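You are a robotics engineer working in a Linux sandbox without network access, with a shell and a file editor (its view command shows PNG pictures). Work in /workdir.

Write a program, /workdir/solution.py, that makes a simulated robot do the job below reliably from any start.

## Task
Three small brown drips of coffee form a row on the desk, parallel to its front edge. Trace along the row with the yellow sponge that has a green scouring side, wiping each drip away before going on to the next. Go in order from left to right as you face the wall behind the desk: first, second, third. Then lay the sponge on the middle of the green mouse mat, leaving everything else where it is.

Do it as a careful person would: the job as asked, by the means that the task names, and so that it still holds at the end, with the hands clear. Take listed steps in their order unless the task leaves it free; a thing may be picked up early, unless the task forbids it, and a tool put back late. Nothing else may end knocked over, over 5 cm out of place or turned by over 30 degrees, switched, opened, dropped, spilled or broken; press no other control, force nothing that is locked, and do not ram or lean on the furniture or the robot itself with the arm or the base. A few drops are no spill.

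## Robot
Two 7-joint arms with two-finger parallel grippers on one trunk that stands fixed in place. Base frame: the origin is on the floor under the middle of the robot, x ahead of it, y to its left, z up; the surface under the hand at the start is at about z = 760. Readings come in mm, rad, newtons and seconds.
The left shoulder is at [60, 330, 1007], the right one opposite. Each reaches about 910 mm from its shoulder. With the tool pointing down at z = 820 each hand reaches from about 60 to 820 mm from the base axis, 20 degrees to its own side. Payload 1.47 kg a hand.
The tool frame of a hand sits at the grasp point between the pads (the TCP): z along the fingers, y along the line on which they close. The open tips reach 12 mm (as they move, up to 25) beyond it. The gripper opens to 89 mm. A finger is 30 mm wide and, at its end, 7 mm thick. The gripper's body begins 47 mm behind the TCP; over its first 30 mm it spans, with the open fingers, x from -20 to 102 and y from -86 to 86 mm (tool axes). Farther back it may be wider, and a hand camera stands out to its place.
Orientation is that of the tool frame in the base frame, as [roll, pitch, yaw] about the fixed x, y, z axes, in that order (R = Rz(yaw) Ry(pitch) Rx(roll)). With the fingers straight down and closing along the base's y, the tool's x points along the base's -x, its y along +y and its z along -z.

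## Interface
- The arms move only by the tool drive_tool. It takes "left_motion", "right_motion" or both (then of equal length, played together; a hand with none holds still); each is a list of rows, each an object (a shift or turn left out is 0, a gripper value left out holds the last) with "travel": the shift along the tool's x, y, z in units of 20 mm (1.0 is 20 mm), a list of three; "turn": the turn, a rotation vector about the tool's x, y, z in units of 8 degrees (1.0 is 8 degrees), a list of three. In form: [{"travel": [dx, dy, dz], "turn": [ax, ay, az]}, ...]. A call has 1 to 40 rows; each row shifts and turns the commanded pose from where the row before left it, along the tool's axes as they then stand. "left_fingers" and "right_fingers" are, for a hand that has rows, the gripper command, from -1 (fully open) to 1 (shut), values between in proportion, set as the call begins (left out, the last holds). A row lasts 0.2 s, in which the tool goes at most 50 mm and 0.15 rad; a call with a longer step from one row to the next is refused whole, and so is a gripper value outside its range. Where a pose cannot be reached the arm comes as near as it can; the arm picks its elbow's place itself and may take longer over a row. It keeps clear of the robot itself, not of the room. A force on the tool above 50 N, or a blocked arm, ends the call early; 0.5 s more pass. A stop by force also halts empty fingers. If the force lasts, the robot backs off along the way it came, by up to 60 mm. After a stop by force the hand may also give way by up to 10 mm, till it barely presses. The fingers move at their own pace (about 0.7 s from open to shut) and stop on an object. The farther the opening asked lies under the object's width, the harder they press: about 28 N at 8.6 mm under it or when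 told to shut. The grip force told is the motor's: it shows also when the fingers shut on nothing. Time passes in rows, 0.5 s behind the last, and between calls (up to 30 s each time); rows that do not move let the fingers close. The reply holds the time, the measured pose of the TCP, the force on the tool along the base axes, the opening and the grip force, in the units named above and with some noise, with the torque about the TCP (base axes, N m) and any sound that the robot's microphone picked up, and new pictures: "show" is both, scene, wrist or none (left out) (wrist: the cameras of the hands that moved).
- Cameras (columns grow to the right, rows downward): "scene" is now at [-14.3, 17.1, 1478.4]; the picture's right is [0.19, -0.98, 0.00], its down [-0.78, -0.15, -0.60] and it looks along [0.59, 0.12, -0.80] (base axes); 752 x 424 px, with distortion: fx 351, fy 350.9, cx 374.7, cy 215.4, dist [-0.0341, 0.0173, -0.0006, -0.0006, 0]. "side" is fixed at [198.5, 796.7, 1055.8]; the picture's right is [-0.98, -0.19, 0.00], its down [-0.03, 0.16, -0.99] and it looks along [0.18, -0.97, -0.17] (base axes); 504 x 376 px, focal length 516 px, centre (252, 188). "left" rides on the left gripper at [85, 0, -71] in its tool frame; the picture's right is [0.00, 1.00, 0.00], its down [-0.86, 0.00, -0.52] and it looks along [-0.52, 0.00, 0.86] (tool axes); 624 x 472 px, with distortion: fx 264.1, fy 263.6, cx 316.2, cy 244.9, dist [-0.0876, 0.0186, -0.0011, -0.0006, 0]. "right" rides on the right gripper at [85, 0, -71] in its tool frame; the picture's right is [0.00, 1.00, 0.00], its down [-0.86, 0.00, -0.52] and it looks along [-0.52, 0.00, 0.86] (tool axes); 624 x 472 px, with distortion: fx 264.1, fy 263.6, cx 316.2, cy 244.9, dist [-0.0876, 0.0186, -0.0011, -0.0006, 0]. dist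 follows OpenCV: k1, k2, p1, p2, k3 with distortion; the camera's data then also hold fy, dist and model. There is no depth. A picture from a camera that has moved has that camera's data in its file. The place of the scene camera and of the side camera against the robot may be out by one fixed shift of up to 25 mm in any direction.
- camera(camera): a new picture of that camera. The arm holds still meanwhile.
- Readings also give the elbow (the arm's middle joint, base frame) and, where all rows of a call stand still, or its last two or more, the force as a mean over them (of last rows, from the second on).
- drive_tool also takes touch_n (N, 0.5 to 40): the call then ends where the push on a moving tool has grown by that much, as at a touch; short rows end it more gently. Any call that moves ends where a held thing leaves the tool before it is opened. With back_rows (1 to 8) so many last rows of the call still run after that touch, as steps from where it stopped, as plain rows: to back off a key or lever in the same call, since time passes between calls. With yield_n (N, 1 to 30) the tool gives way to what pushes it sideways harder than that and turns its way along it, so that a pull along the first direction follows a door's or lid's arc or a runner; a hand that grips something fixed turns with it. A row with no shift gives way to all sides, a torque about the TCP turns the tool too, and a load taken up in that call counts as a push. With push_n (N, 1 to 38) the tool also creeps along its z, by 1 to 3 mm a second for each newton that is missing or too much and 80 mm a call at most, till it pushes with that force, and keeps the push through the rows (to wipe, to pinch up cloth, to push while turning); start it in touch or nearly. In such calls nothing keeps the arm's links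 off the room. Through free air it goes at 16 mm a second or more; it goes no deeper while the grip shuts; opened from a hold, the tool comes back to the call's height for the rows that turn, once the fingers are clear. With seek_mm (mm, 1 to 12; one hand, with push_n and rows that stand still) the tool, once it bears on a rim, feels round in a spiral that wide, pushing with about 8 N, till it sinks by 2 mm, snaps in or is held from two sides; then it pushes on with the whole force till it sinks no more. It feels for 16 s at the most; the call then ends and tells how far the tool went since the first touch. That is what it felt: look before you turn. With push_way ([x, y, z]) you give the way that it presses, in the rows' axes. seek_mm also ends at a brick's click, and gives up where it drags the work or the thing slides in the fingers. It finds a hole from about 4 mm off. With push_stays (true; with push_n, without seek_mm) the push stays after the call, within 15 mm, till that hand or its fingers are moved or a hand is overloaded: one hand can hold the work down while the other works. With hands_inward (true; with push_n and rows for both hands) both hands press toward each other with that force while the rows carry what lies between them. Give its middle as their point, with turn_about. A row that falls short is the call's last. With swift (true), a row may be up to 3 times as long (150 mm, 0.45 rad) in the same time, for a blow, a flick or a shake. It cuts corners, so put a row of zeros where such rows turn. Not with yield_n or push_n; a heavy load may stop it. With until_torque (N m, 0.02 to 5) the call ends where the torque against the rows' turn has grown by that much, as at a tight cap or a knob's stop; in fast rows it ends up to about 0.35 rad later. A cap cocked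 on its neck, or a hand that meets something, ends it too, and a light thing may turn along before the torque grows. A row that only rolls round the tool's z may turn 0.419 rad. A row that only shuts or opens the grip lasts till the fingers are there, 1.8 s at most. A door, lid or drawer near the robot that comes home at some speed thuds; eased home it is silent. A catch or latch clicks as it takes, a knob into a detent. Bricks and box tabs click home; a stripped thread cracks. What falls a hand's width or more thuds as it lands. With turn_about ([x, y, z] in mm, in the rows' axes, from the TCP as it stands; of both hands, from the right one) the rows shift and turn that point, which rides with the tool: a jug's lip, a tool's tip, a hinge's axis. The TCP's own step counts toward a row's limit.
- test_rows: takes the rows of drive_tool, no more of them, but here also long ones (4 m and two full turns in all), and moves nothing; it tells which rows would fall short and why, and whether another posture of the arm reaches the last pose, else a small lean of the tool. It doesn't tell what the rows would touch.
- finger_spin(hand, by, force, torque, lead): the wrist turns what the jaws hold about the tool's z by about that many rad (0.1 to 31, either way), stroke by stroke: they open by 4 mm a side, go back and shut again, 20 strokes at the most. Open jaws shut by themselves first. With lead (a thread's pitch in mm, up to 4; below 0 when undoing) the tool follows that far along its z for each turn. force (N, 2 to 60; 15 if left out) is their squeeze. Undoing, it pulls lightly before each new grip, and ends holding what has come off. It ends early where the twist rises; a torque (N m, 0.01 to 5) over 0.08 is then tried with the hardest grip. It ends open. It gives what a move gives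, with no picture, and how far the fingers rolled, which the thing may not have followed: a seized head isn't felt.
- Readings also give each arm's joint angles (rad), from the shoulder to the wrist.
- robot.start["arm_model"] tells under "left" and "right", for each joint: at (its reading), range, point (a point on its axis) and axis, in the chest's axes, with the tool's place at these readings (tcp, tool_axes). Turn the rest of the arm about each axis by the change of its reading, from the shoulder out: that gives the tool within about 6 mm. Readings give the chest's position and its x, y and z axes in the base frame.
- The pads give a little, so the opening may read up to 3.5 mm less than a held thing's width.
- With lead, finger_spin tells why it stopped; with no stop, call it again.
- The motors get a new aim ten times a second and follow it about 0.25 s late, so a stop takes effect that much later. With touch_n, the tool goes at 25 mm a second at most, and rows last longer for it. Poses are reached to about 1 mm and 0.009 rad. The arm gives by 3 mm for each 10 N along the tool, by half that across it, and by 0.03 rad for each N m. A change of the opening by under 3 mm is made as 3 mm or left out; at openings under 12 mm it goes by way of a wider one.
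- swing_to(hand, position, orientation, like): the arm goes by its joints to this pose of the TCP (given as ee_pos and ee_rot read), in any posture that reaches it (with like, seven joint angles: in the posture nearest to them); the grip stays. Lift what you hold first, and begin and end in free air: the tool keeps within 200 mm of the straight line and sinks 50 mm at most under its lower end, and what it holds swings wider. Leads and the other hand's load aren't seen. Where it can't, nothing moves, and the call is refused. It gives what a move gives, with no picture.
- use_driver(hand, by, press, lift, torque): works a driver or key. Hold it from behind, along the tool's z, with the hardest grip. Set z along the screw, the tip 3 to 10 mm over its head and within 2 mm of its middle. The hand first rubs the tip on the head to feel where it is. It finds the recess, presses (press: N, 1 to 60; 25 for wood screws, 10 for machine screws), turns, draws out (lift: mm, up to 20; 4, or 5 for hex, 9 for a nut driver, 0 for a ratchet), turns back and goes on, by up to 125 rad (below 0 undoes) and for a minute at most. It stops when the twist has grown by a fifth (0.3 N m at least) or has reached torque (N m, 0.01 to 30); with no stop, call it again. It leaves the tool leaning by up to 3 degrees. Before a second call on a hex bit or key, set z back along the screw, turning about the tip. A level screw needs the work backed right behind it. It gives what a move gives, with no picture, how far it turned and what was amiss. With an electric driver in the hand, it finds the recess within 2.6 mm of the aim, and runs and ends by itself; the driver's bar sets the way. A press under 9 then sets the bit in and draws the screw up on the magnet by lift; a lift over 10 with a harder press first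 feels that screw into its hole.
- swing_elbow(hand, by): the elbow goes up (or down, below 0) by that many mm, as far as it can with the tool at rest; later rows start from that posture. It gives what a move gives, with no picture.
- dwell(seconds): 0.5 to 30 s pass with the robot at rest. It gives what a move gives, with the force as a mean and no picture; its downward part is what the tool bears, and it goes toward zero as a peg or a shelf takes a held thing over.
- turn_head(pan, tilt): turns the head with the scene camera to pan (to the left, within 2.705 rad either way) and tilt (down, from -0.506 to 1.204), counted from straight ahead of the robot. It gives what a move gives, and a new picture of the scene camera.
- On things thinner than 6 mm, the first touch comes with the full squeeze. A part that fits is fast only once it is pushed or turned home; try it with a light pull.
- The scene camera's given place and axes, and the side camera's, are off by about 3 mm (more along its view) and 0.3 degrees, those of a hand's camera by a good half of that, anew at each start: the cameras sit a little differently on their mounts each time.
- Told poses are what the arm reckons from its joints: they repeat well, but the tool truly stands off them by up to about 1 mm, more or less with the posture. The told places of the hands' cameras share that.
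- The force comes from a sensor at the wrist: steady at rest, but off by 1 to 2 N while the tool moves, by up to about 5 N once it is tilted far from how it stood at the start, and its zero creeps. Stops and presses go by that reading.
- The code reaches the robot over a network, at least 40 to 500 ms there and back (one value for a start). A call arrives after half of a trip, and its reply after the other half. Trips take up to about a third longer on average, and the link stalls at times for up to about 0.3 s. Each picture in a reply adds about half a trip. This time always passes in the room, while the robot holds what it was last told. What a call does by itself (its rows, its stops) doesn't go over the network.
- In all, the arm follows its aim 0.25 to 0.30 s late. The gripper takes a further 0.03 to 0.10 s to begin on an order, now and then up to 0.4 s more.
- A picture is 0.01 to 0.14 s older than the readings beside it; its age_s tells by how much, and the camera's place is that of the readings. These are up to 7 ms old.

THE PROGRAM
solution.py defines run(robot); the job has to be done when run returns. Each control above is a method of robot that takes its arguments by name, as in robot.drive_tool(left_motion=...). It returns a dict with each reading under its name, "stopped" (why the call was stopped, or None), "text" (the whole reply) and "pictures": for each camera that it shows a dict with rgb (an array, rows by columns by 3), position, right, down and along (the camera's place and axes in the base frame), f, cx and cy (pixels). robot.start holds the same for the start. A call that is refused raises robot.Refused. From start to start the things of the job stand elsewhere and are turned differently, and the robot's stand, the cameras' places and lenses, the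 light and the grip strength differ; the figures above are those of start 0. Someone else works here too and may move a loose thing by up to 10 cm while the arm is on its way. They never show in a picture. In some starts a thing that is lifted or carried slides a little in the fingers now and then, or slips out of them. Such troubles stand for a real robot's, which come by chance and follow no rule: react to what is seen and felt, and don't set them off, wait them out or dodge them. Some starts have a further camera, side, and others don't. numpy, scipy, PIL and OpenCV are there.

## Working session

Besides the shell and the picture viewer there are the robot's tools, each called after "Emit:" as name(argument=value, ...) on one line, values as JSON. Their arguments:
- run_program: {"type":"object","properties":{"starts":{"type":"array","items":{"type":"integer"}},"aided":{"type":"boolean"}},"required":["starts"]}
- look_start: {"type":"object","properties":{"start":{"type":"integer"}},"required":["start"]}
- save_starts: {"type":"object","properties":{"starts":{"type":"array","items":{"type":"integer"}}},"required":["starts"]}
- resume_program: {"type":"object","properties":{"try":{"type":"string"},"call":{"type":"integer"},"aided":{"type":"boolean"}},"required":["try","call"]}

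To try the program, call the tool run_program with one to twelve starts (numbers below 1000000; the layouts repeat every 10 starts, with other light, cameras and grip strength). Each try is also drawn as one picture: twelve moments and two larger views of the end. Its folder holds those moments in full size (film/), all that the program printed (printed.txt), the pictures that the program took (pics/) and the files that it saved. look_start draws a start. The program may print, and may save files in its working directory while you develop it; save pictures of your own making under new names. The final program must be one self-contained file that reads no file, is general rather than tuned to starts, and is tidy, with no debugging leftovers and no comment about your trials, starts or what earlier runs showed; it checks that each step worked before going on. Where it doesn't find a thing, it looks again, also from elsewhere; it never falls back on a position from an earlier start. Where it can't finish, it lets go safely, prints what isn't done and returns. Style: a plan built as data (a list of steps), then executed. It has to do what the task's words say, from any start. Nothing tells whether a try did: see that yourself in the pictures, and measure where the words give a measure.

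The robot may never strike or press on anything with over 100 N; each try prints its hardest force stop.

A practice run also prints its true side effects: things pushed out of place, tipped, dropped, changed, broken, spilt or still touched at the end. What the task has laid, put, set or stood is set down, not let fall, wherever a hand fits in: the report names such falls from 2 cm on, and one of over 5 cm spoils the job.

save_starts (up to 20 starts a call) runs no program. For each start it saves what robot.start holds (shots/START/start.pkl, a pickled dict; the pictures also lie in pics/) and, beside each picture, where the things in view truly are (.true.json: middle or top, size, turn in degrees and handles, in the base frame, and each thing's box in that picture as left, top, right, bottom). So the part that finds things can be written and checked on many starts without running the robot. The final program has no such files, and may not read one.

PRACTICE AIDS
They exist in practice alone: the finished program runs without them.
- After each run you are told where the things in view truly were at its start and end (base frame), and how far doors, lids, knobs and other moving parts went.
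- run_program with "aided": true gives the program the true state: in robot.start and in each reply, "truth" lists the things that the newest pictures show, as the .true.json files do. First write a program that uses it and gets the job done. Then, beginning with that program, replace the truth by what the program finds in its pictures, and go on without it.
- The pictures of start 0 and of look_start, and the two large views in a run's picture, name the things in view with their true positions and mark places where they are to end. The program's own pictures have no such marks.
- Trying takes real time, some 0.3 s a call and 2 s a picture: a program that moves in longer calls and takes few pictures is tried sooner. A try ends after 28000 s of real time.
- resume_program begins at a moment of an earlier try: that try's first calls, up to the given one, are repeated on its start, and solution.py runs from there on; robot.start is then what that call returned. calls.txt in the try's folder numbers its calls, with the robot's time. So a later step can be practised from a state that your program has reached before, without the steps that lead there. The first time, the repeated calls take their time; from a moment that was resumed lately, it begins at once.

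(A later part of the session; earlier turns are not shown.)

View /workdir/w/m_right_0.png

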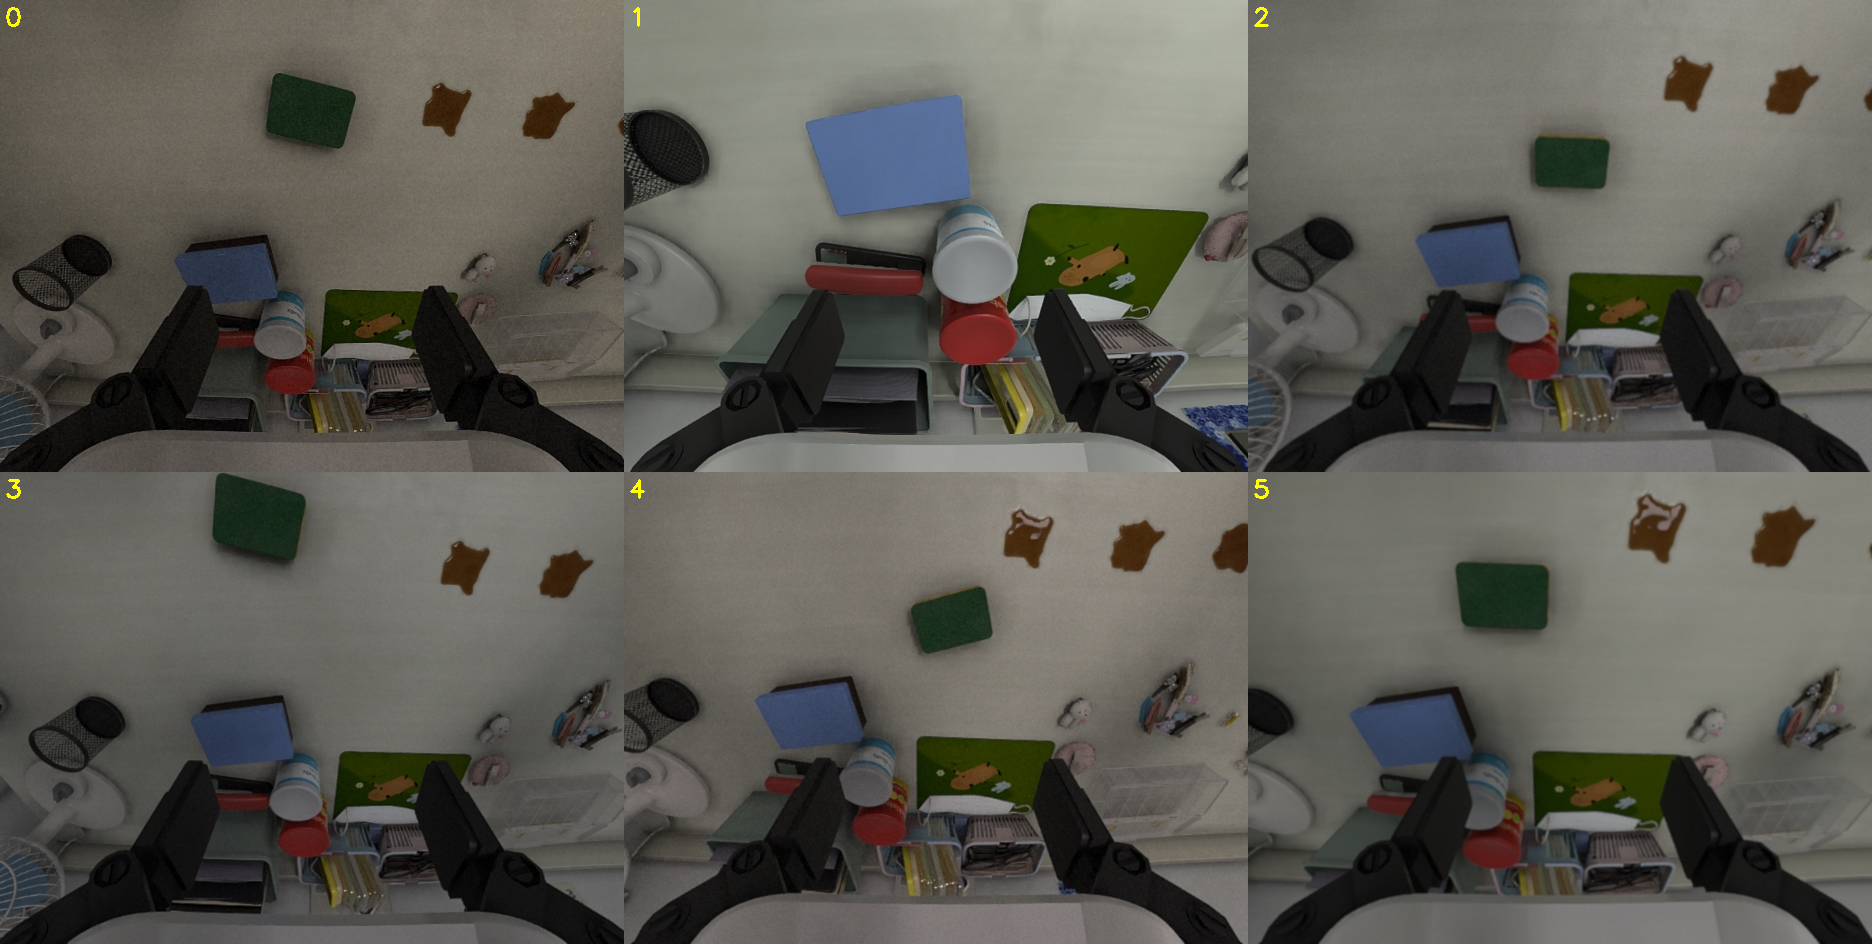

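Emit:
look_start(start=9)

```text
time: 0.0
left_ee_pos: [383.0, 260.0, 1070.3]
left_ee_rot: [-3.14, -0.002, -3.14]
left_contact_force: [0.0, 0.0, 0.0]
left_wrist_torque: [0.0, 0.0, 0.0]
left_gripper_width: 88.9
left_grip_force: 0.0
left_joint angles: [0.597, -0.531, -0.29, 2.215, -0.145, 1.442, -2.775]
left_elbow: [-18.1, 401.0, 1285.0]
right_ee_pos: [379.2, -97.1, 1061.5]
right_ee_rot: [-3.141, -0.002, 3.142]
right_contact_force: [0.0, 0.0, 0.0]
right_wrist_torque: [0.0, 0.0, 0.0]
right_gripper_width: 88.9
right_grip_force: 0.0
right_joint angles: [0.862, -0.29, -0.199, 2.061, -0.058, 1.367, -2.459]
right_elbow: [44.9, -362.9, 1302.0]
chest position: [-0.1, 0.0, 1007.1]
chest axes: [[1.0, -0.0002, 0.0], [0.0002, 1.0, 0.0], [0.0, 0.0, 1.0]]
head pan, tilt: [-0.161, 0.969]
pictures: runs/002_start9/pics/000_scene.png, runs/002_start9/pics/000_right.png, runs/002_start9/pics/000_left.png, runs/002_start9/pics/000_side.png
```

View /workdir/runs/002_start9/pics/000_side.png

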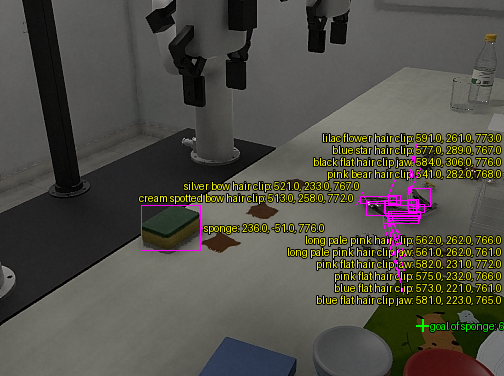

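```bash
cd /workdir; cat > w/geo.py <<'E'
import numpy as np, cv2, pickle
def load(s): return pickle.load(open(f'/workdir/shots/{s}/start.pkl','rb'))
def project(p,P):
    d=np.asarray(P,float)-p['position']
    z=d@p['along']; x=d@p['right']/z; y=d@p['down']/z
    k1,k2,p1,p2,k3=p.get('dist',[0]*5)
    r2=x*x+y*y; g=1+k1*r2+k2*r2*r2+k3*r2**3
    xd=x*g+2*p1*x*y+p2*(r2+2*x*x); yd=y*g+p1*(r2+2*y*y)+2*p2*x*y
    return np.stack([p['f']*xd+p['cx'],p.get('fy',p['f'])*yd+p['cy']],-1)
def ortho(p,z,x0=100,x1=900,y0=-550,y1=450,res=1.0):
    xs=np.arange(x1,x0,-res); ys=np.arange(y1,y0,-res)
    X,Y=np.meshgrid(xs,ys,indexing='ij')
    uv=project(p,np.stack([X,Y,np.full_like(X,z)],-1)).astype(np.float32)
    return cv2.remap(p['rgb'],uv[...,0],uv[...,1],cv2.INTER_CUBIC)
E
cd w; python3 -c "
from geo import *
a=ortho(load(1)['pictures']['right'],762,550,850,-260,140,0.4)
b=ortho(load(4)['pictures']['right'],762,550,850,-260,140,0.4)
for im in (a,b):
    cv2.rectangle(im,(int((140-40)/.4),int((850-755)/.4)),(int((140+160)/.4),int((850-635)/.4)),(255,0,255),1)
cv2.imwrite('o.png',np.hstack([a,b])[:,:,::-1])
c=ortho(load(3)['pictures']['scene'],760); d=ortho(load(4)['pictures']['right'],760)
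cv2.imwrite('o2.png',np.hstack([c,d])[:,:,::-1])
"
```

```text
(no output)
```

View /workdir/w/o.png

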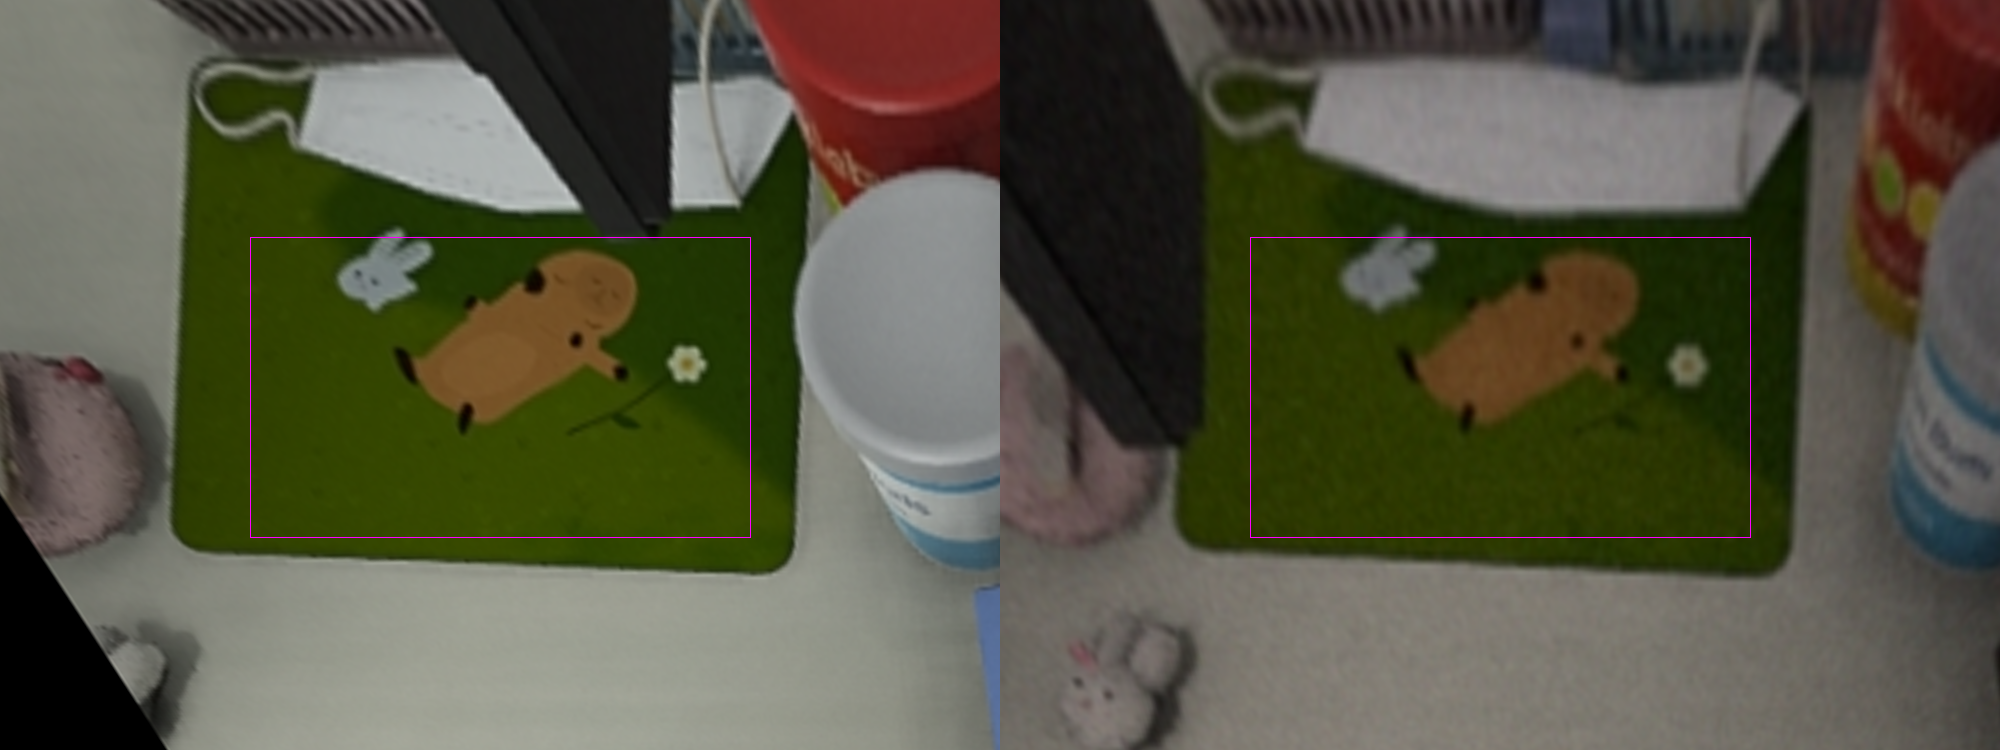

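View /workdir/w/o2.png

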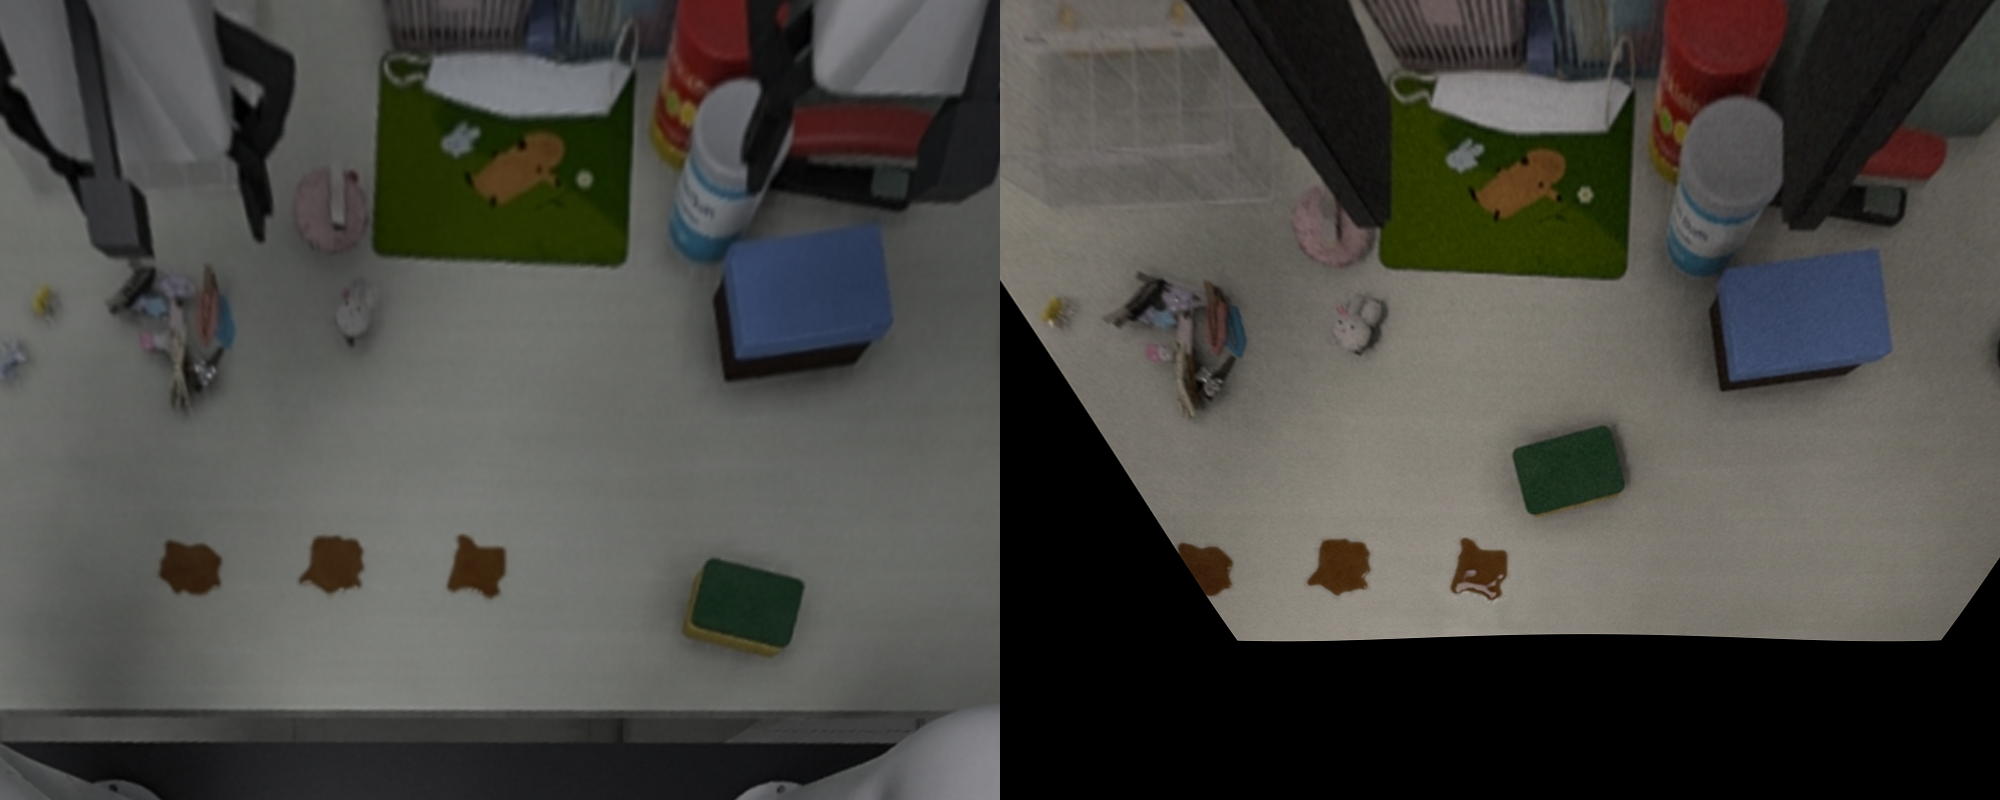

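```bash
cd /workdir; cat > solution.py <<'E'
import numpy as np, cv2, pickle
from scipy.spatial.transform import Rotation as Rot

def down(yaw):
    return Rot.from_euler('z', yaw) * Rot.from_matrix(np.diag([-1., 1., -1.]))

class Arm:
    def __init__(s, robot, side):
        s.robot, s.side, s.r = robot, side, robot.start
    @property
    def pos(s): return np.array(s.r[s.side+'_ee_pos'])
    @property
    def rot(s): return Rot.from_euler('xyz', s.r[s.side+'_ee_rot'])
    def rows(s, pts, step):
        p, R = s.pos, s.rot; out=[]
        for q, Q in pts:
            q=np.array(q,float); rv=(R.inv()*Q).as_rotvec()
            n=max(1,int(np.ceil(max(np.linalg.norm(q-p)/step, np.linalg.norm(rv)/0.13))))
            for i in range(n):
                out.append({'travel':list(R.inv().apply((q-p)/n)/20),'turn':list(np.degrees(rv/n)/8)})
                R=R*Rot.from_rotvec(rv/n)
            p=q
        return out
    def call(s, rows, fingers=None, **k):
        if fingers is not None: k[s.side+'_fingers']=fingers
        s.r=s.robot.drive_tool(**{s.side+'_motion':rows},**k)
        r=s.r; h=s.side
        print(r['time'],h,r[h+'_ee_pos'],r[h+'_ee_rot'],'F',r[h+'_contact_force'],'T',r[h+'_wrist_torque'],'w',r[h+'_gripper_width'],r[h+'_grip_force'],r['stopped'],r[h+'_joint angles'])
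        return r
    def go(s,q,Q,step=40,**k):
        return s.call(s.rows([(q,Q)],step),**k)

def run(robot):
    T={t['name']:t for t in robot.start['truth']}
    sp=T['sponge']; c=np.array(sp['corners'])[:,:2]
    e=[c[1]-c[0],c[2]-c[1]]; e=max(e,key=np.linalg.norm)
    yaw=np.arctan2(e[1],e[0]); yaw=(yaw+np.radians(160))%np.pi-np.radians(160)
    mat=np.array(T['green mouse mat']['top'])
    L,R=Arm(robot,'left'),Arm(robot,'right')
    L.go([380,540,1050],down(0),show='both')
    x,y=sp['centre'][:2]
    R.go([x,y,900],down(yaw),show='both')
    R.go([x,y,830],down(yaw),show='wrist')
    r=R.go([x,y,791],down(yaw),step=10,touch_n=4,show='wrist'); print(r['text'])
    for w in (62,56,52,48):
        R.call([{}]*3,fingers=1-2*w/89)
    robot.camera(camera='side'); robot.camera(camera='right')
    R.go([x,y,825],down(yaw),step=15,show='wrist')
    dx=mat[0]-365; d1=mat[1]+320
    R.go([dx,d1+72,825],down(0),step=30,show='both')
    r=R.go([dx,d1+72,783],down(0),step=5,touch_n=3,show='wrist'); print(r['text'])
    r=R.call([{}]*5,push_n=6); print(r['text'])
    for k in range(4):
        sgn=-1 if k%2==0 else 1
        r=R.call([{'travel':[0,sgn*0.6,0]}]*12,push_n=6,show='both'); 
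        robot.camera(camera='left'); robot.camera(camera='side')
    print(r['text'])
    R.go(R.pos+[0,0,40],down(0),show='both')
E
```

```text
(no output)
```

Emit:
run_program(starts=[3], aided=true)

```text
start 3: the program ran to its end; ended at 48 s after 27 calls; force stops 0; side effects: sponge is still touched; picture: runs/003_start3/film.png
truly, at the start (base frame, mm): sponge middle [282.0, -280.0, 776.0]; green mouse mat top [695.0, -60.0, 762.0], turned -90.0 degrees; silver bow hair clip middle [521.0, 233.0, 767.0], turned -33.0 degrees; cream spotted bow hair clip middle [513.0, 258.0, 772.0], turned -2.0 degrees; cream spotted bow hair clip jaw middle [510.0, 253.0, 767.0], turned to -0.0 degrees (shut 0.0, open 24.0); silver bow hair clip jaw middle [518.0, 234.0, 761.0], turned to -0.0 degrees (shut 0.0, open 24.0); white plush rabbit middle [565.0, 88.0, 777.0]; pink bear hair clip middle [541.0, 282.0, 768.0], turned -89.0 degrees; pink flat hair clip jaw middle [582.0, 231.0, 772.0], turned to -0.0 degrees (shut 0.0, open 26.0); pink flat hair clip middle [575.0, 232.0, 766.0], turned 171.0 degrees; white plush rabbit hair clip middle [566.0, 87.0, 765.0], turned -22.0 degrees; long pale pink hair clip middle [562.0, 262.0, 766.0], turned 1.0 degrees; blue flat hair clip middle [573.0, 221.0, 761.0], turned -167.0 degrees; blue flat hair clip jaw middle [581.0, 223.0, 765.0], turned to -0.0 degrees (shut 0.0, open 26.0); long pale pink hair clip jaw middle [561.0, 262.0, 761.0], turned to -0.0 degrees (shut 0.0, open 24.0); lilac flower hair clip middle [591.0, 261.0, 773.0], turned 12.0 degrees
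truly, at the end (base frame, mm): sponge middle [330.0, 331.0, 805.0]; green mouse mat top [695.0, -60.0, 762.0], turned -90.0 degrees; cream spotted bow hair clip middle [513.0, 258.0, 772.0], turned -2.0 degrees; silver bow hair clip middle [521.0, 233.0, 767.0], turned -33.0 degrees; blue bow hair clip middle [524.0, 423.0, 767.0], turned -32.0 degrees; pink bear hair clip middle [541.0, 282.0, 768.0], turned -89.0 degrees; pink bear hair clip jaw middle [542.0, 281.0, 761.0], turned to -0.0 degrees (shut 0.0, open 24.0); long pale pink hair clip middle [562.0, 262.0, 766.0], turned 1.0 degrees; long pale pink hair clip jaw middle [561.0, 262.0, 761.0], turned to -0.0 degrees (shut 0.0, open 24.0); blue star hair clip jaw middle [576.0, 289.0, 761.0], turned to -0.0 degrees (shut 0.0, open 24.0); blue star hair clip middle [577.0, 289.0, 767.0], turned -99.0 degrees; black flat hair clip jaw middle [584.0, 306.0, 776.0], turned to -0.0 degrees (shut 0.0, open 26.0); yellow bow hair clip jaw middle [583.0, 391.0, 770.0], turned to -0.0 degrees (shut 0.0, open 24.0); yellow bow hair clip middle [583.0, 392.0, 764.0], turned -24.0 degrees; black flat hair clip middle [590.0, 302.0, 771.0], turned -38.0 degrees; pink flat hair clip middle [575.0, 232.0, 766.0], turned 171.0 degrees
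truly, parts that move: cream spotted bow hair clip jaw turns from 0 (shut) to 24 (open) degrees: -0 at the start, -0 to -0 on the way, -0 at the end; silver bow hair clip jaw turns from 0 (shut) to 24 (open) degrees: -0 at the start, -0 to -0 on the way, -0 at the end; pink flat hair clip jaw turns from 0 (shut) to 26 (open) degrees: -0 at the start, -0 to -0 on the way, -0 at the end; blue flat hair clip jaw turns from 0 (shut) to 26 (open) degrees: -0 at the start, -0 to -0 on the way, -0 at the end; long pale pink hair clip jaw turns from 0 (shut) to 24 (open) degrees: -0 at the start, -0 to -0 on the way, -0 at the end; blue butterfly claw hair clip jaw turns from 0 (shut) to 52 (open) degrees: -0 at the start, -0 to -0 on the way, -0 at the end; black claw hair clip jaw turns from 0 (shut) to 52 (open) degrees: -0 at the start, -0 to -0 on the way, -0 at the end; yellow bow hair clip jaw turns from 0 (shut) to 24 (open) degrees: -0 at the start, -0 to -0 on the way, -0 at the end
.4, 539.6, 1050.1]
left_ee_rot: [3.142, 0.0, 3.14]
left_contact_force: [0.0, 0.2, -0.1]
left_mean force: [0.01, 0.11, -0.04]
left_wrist_torque: [-0.03, 0.0, 0.0]
left_gripper_width: 88.8
left_grip_force: 0.1
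left_joint angles: [0.901, -0.895, -0.986, 2.077, -0.71, 1.644, -3.063]
left_elbow: [-36.1, 522.1, 1213.2]
right_ee_pos: [330.4, 332.4, 792.8]
right_ee_rot: [3.14, 0.003, -3.14]
right_contact_force: [-0.3, 0.6, 4.3]
right_mean force: [-0.47, 0.51, 3.62]
right_wrist_torque: [0.0, 0.02, 0.01]
right_gripper_width: 50.4
right_grip_force: 7.6
right_joint angles: [1.204, 1.159, -0.054, 0.74, 0.049, 1.241, -1.976]
right_elbow: [165.9, -61.3, 1076.0]
right joints allow a turn about the tool's z of: [5.236, -1.222]
chest position: [-0.3, -0.0, 1007.2]
chest axes: [[1.0, 0.0, 0.0001], [0.0, 1.0, 0.0], [-0.0001, 0.0, 1.0]]
head pan, tilt: [0.161, 0.991]
32.7 right [329.8, 191.4, 790.7] [3.132, 0.005, -3.138] F [-0.2, 3.7, 5.8] T [0.1, -0.01, 0.0] w 50.4 7.3 None [1.124, 0.599, -0.035, 1.742, 0.028, 0.791, -2.07]
36.7 right [331.7, 330.2, 790.2] [-3.137, 0.004, 3.141] F [-0.1, -3.5, 6.1] T [-0.14, 0.0, 0.0] w 50.4 6.6 None [1.182, 1.162, 0.002, 0.74, -0.007, 1.243, -1.958]
40.7 right [329.8, 191.1, 789.9] [3.133, 0.005, -3.138] F [0.2, 3.7, 5.4] T [0.03, 0.0, -0.01] w 50.4 7.3 None [1.07, 0.6, 0.028, 1.742, -0.023, 0.789, -2.037]
44.7 right [331.5, 330.2, 789.5] [-3.136, 0.005, -3.141] F [0.2, -3.7, 5.7] T [-0.08, -0.04, 0.01] w 50.4 7.4 None [1.162, 1.162, 0.052, 0.744, -0.058, 1.239, -1.941]
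time: 44.7
left_ee_pos: [379.4, 539.4, 1050.1]
left_ee_rot: [3.142, 0.0, 3.14]
left_contact_force: [0.1, 0.0, 0.0]
left_wrist_torque: [0.0, 0.01, 0.0]
left_gripper_width: 88.8
left_grip_force: 0.0
left_joint angles: [0.901, -0.895, -0.986, 2.077, -0.71, 1.644, -3.063]
left_elbow: [-36.1, 522.1, 1213.2]
right_ee_pos: [331.5, 330.2, 789.5]
right_ee_rot: [-3.136, 0.005, -3.141]
right_contact_force: [0.2, -3.7, 5.7]
right_wrist_torque: [-0.08, -0.04, 0.01]
right_gripper_width: 50.4
right_grip_force: 7.4
right_joint angles: [1.162, 1.162, 0.052, 0.744, -0.058, 1.239, -1.941]
right_elbow: [173.3, -63.1, 1074.9]
right joints allow a turn about the tool's z of: [5.236, -1.222]
chest position: [-0.3, -0.2, 1007.2]
chest axes: [[1.0, 0.0, 0.0001], [0.0, 1.0, 0.0002], [-0.0001, -0.0002, 1.0]]
head pan, tilt: [0.161, 0.991]
47.2 right [330.8, 331.4, 825.1] [3.138, -0.005, 3.142] F [-0.2, 0.4, 0.1] T [-0.06, -0.02, -0.01] w 50.0 5.8 None [1.157, 1.131, 0.065, 0.7, -0.054, 1.311, -1.944]
```

```bash
cd /workdir/runs/003_start3; grep -E '^[0-9]' printed.txt; ls pics film; cat calls.txt | cut -c1-150
```

```text
2.7 left [379.5, 539.7, 1050.0] [-3.138, 0.0, 3.14] F [0.2, -0.2, 0.2] T [0.02, 0.02, -0.01] w 88.8 0.1 None [0.902, -0.899, -0.988, 2.075, -0.71, 1.646, -3.063]
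6.5 right [282.2, -279.9, 899.3] [3.141, 0.0, 1.323] F [-0.3, 0.3, -0.3] T [-0.04, -0.03, 0.01] w 88.8 0.0 None [0.63, -0.916, -0.407, 2.902, -0.354, 1.14, -0.796]
7.9 right [281.7, -280.1, 830.8] [-3.138, 0.002, 1.325] F [-0.2, -0.1, -0.1] T [0.01, -0.03, 0.02] w 88.8 0.1 None [0.614, -0.738, -0.506, 3.026, -0.452, 0.843, -0.785]
10.3 right [282.4, -280.2, 791.3] [3.136, -0.002, 1.324] F [-0.1, 0.2, 0.1] T [-0.03, -0.02, 0.0] w 88.8 0.1 None [0.609, -0.545, -0.555, 3.072, -0.506, 0.6, -0.777]
11.9 right [282.4, -280.2, 791.6] [3.136, -0.002, 1.324] F [-0.1, 0.2, 1.0] T [-0.03, -0.03, 0.01] w 62.8 1.6 None [0.607, -0.546, -0.553, 3.072, -0.506, 0.602, -0.777]
14.0 right [282.5, -280.1, 791.9] [3.136, -0.002, 1.324] F [-0.6, 0.3, 2.6] T [-0.05, -0.07, 0.01] w 57.6 4.8 None [0.607, -0.548, -0.553, 3.072, -0.504, 0.604, -0.777]
16.1 right [282.6, -280.0, 792.2] [3.135, -0.002, 1.325] F [-0.5, 0.1, 3.6] T [-0.04, -0.04, 0.01] w 53.6 6.4 None [0.607, -0.552, -0.552, 3.072, -0.506, 0.604, -0.777]
17.6 right [282.9, -280.0, 792.4] [3.135, -0.002, 1.325] F [-0.6, -0.1, 4.1] T [-0.03, -0.01, 0.01] w 50.4 7.0 None [0.607, -0.552, -0.552, 3.072, -0.504, 0.604, -0.777]
19.7 right [281.4, -279.8, 823.6] [-3.14, 0.002, 1.318] F [-0.4, 0.3, -0.1] T [-0.04, -0.06, 0.01] w 50.0 6.0 None [0.606, -0.712, -0.504, 3.04, -0.456, 0.803, -0.78]
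25.0 right [329.4, 331.8, 826.2] [3.136, 0.0, -3.14] F [-0.2, 0.0, 0.3] T [0.0, -0.03, 0.0] w 50.0 6.0 None [1.208, 1.117, -0.061, 0.723, 0.059, 1.299, -1.979]
27.7 right [329.9, 332.7, 795.2] [-3.141, 0.002, -3.14] F [-0.3, 0.0, 1.3] T [0.02, -0.03, 0.0] w 50.0 6.0 stopped in row 9 (right hand): the force on the tool changed by as much as was asked; the commanded pose now lies on the row's line, as far along as the tool got [1.206, 1.166, -0.054, 0.721, 0.051, 1.255, -1.974]
29.5 right [330.4, 332.4, 792.8] [3.14, 0.003, -3.14] F [-0.3, 0.6, 4.3] T [0.0, 0.02, 0.01] w 50.4 7.6 None [1.204, 1.159, -0.054, 0.74, 0.049, 1.241, -1.976]
32.7 right [329.8, 191.4, 790.7] [3.132, 0.005, -3.138] F [-0.2, 3.7, 5.8] T [0.1, -0.01, 0.0] w 50.4 7.3 None [1.124, 0.599, -0.035, 1.742, 0.028, 0.791, -2.07]
36.7 right [331.7, 330.2, 790.2] [-3.137, 0.004, 3.141] F [-0.1, -3.5, 6.1] T [-0.14, 0.0, 0.0] w 50.4 6.6 None [1.182, 1.162, 0.002, 0.74, -0.007, 1.243, -1.958]
40.7 right [329.8, 191.1, 789.9] [3.133, 0.005, -3.138] F [0.2, 3.7, 5.4] T [0.03, 0.0, -0.01] w 50.4 7.3 None [1.07, 0.6, 0.028, 1.742, -0.023, 0.789, -2.037]
44.7 right [331.5, 330.2, 789.5] [-3.136, 0.005, -3.141] F [0.2, -3.7, 5.7] T [-0.08, -0.04, 0.01] w 50.4 7.4 None [1.162, 1.162, 0.052, 0.744, -0.058, 1.239, -1.941]
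47.2 right [330.8, 331.4, 825.1] [3.138, -0.005, 3.142] F [-0.2, 0.4, 0.1] T [-0.06, -0.02, -0.01] w 50.0 5.8 None [1.157, 1.131, 0.065, 0.7, -0.054, 1.311, -1.944]
film:
00_0s.png
01_3s.png
02_6s.png
03_12s.png
04_18s.png
05_25s.png
06_33s.png
07_37s.png
08_41s.png
09_45s.png
10_47s.png
11_48s.png

pics:
000_left.json
000_left.png
000_right.json
000_right.png
000_scene.json
000_scene.png
000_side.json
000_side.png
001_left.json
001_left.png
001_scene.json
001_scene.png
002_right.json
002_right.png
002_scene.json
002_scene.png
003_right.json
003_right.png
004_right.json
004_right.png
011_side.json
011_side.png
012_right.json
012_right.png
013_right.json
013_right.png
014_right.json
014_right.png
014_scene.json
014_scene.png
015_right.json
015_right.png
017_right.json
017_right.png
017_scene.json
017_scene.png
018_left.json
018_left.png
019_side.json
019_side.png
020_right.json
020_right.png
020_scene.json
020_scene.png
021_left.json
021_left.png
022_side.json
022_side.png
023_right.json
023_right.png
023_scene.json
023_scene.png
024_left.json
024_left.png
025_side.json
025_side.png
026_right.json
026_right.png
026_scene.json
026_scene.png
027_left.json
027_left.png
028_side.json
028_side.png
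029_right.json
029_right.png
029_scene.json
029_scene.png
1 2.7 s drive_tool
2 6.5 s drive_tool
3 7.9 s drive_tool
4 10.3 s drive_tool
5 11.9 s drive_tool
6 14.0 s drive_tool
7 16.1 s drive_tool
8 17.6 s drive_tool
9 17.9 s camera
10 18.2 s camera
11 19.7 s drive_tool
12 25.0 s drive_tool
13 27.7 s drive_tool
14 29.5 s drive_tool
15 32.7 s drive_tool
16 33.2 s camera
17 33.5 s camera
18 36.7 s drive_tool
19 37.1 s camera
20 37.4 s camera
21 40.7 s drive_tool
22 41.1 s camera
23 41.5 s camera
24 44.7 s drive_tool
25 45.1 s camera
26 45.4 s camera
27 47.2 s drive_tool
```

View /workdir/runs/003_start3/film.png

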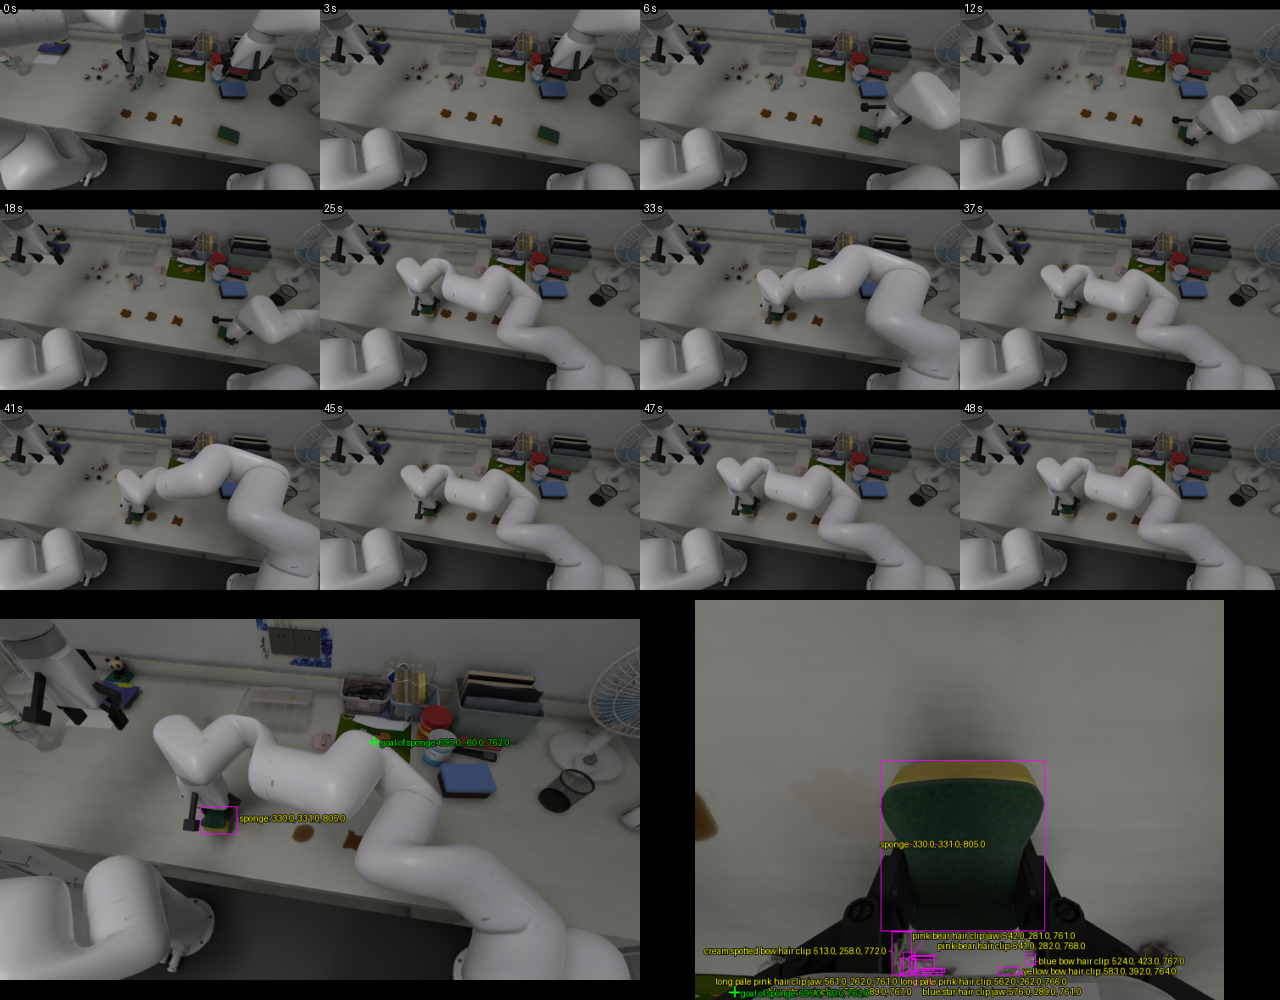

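```bash
cd /workdir; cat >> w/geo.py <<'E'
import json, glob, os
def pic(path):
    path=path.replace('.png','')
    p=json.load(open(path+'.json'))
    for k in ('position','right','down','along'): p[k]=np.array(p[k],float)
    p['rgb']=cv2.imread(path+'.png')[:,:,::-1].copy()
    return p
def grid(ims,n,out,labels=None):
    h=max(i.shape[0] for i in ims); w=max(i.shape[1] for i in ims)
    cells=[]
    for k,i in enumerate(ims):
        c=np.zeros((h,w,3),np.uint8); c[:i.shape[0],:i.shape[1]]=i if i.ndim==3 else i[...,None]
        if labels: cv2.putText(c,str(labels[k]),(5,20),0,0.6,(255,255,0),2)
        cells.append(c)
    while len(cells)%n: cells.append(np.zeros((h,w,3),np.uint8))
    cv2.imwrite(out,np.vstack([np.hstack(cells[i:i+n]) for i in range(0,len(cells),n)])[:,:,::-1])
E
cd w; python3 -c "
from geo import *
d='../runs/003_start3/pics/'
n=['003_right','004_right','012_right','014_right','015_right','017_right','020_right','023_right','026_right']
grid([pic(d+k)['rgb'] for k in n],3,'o.png',n)
n=['011_side','019_side','022_side','025_side','028_side','018_left']
grid([pic(d+k)['rgb'] for k in n],3,'o2.png',n)
"
```

```text
(no output)
```

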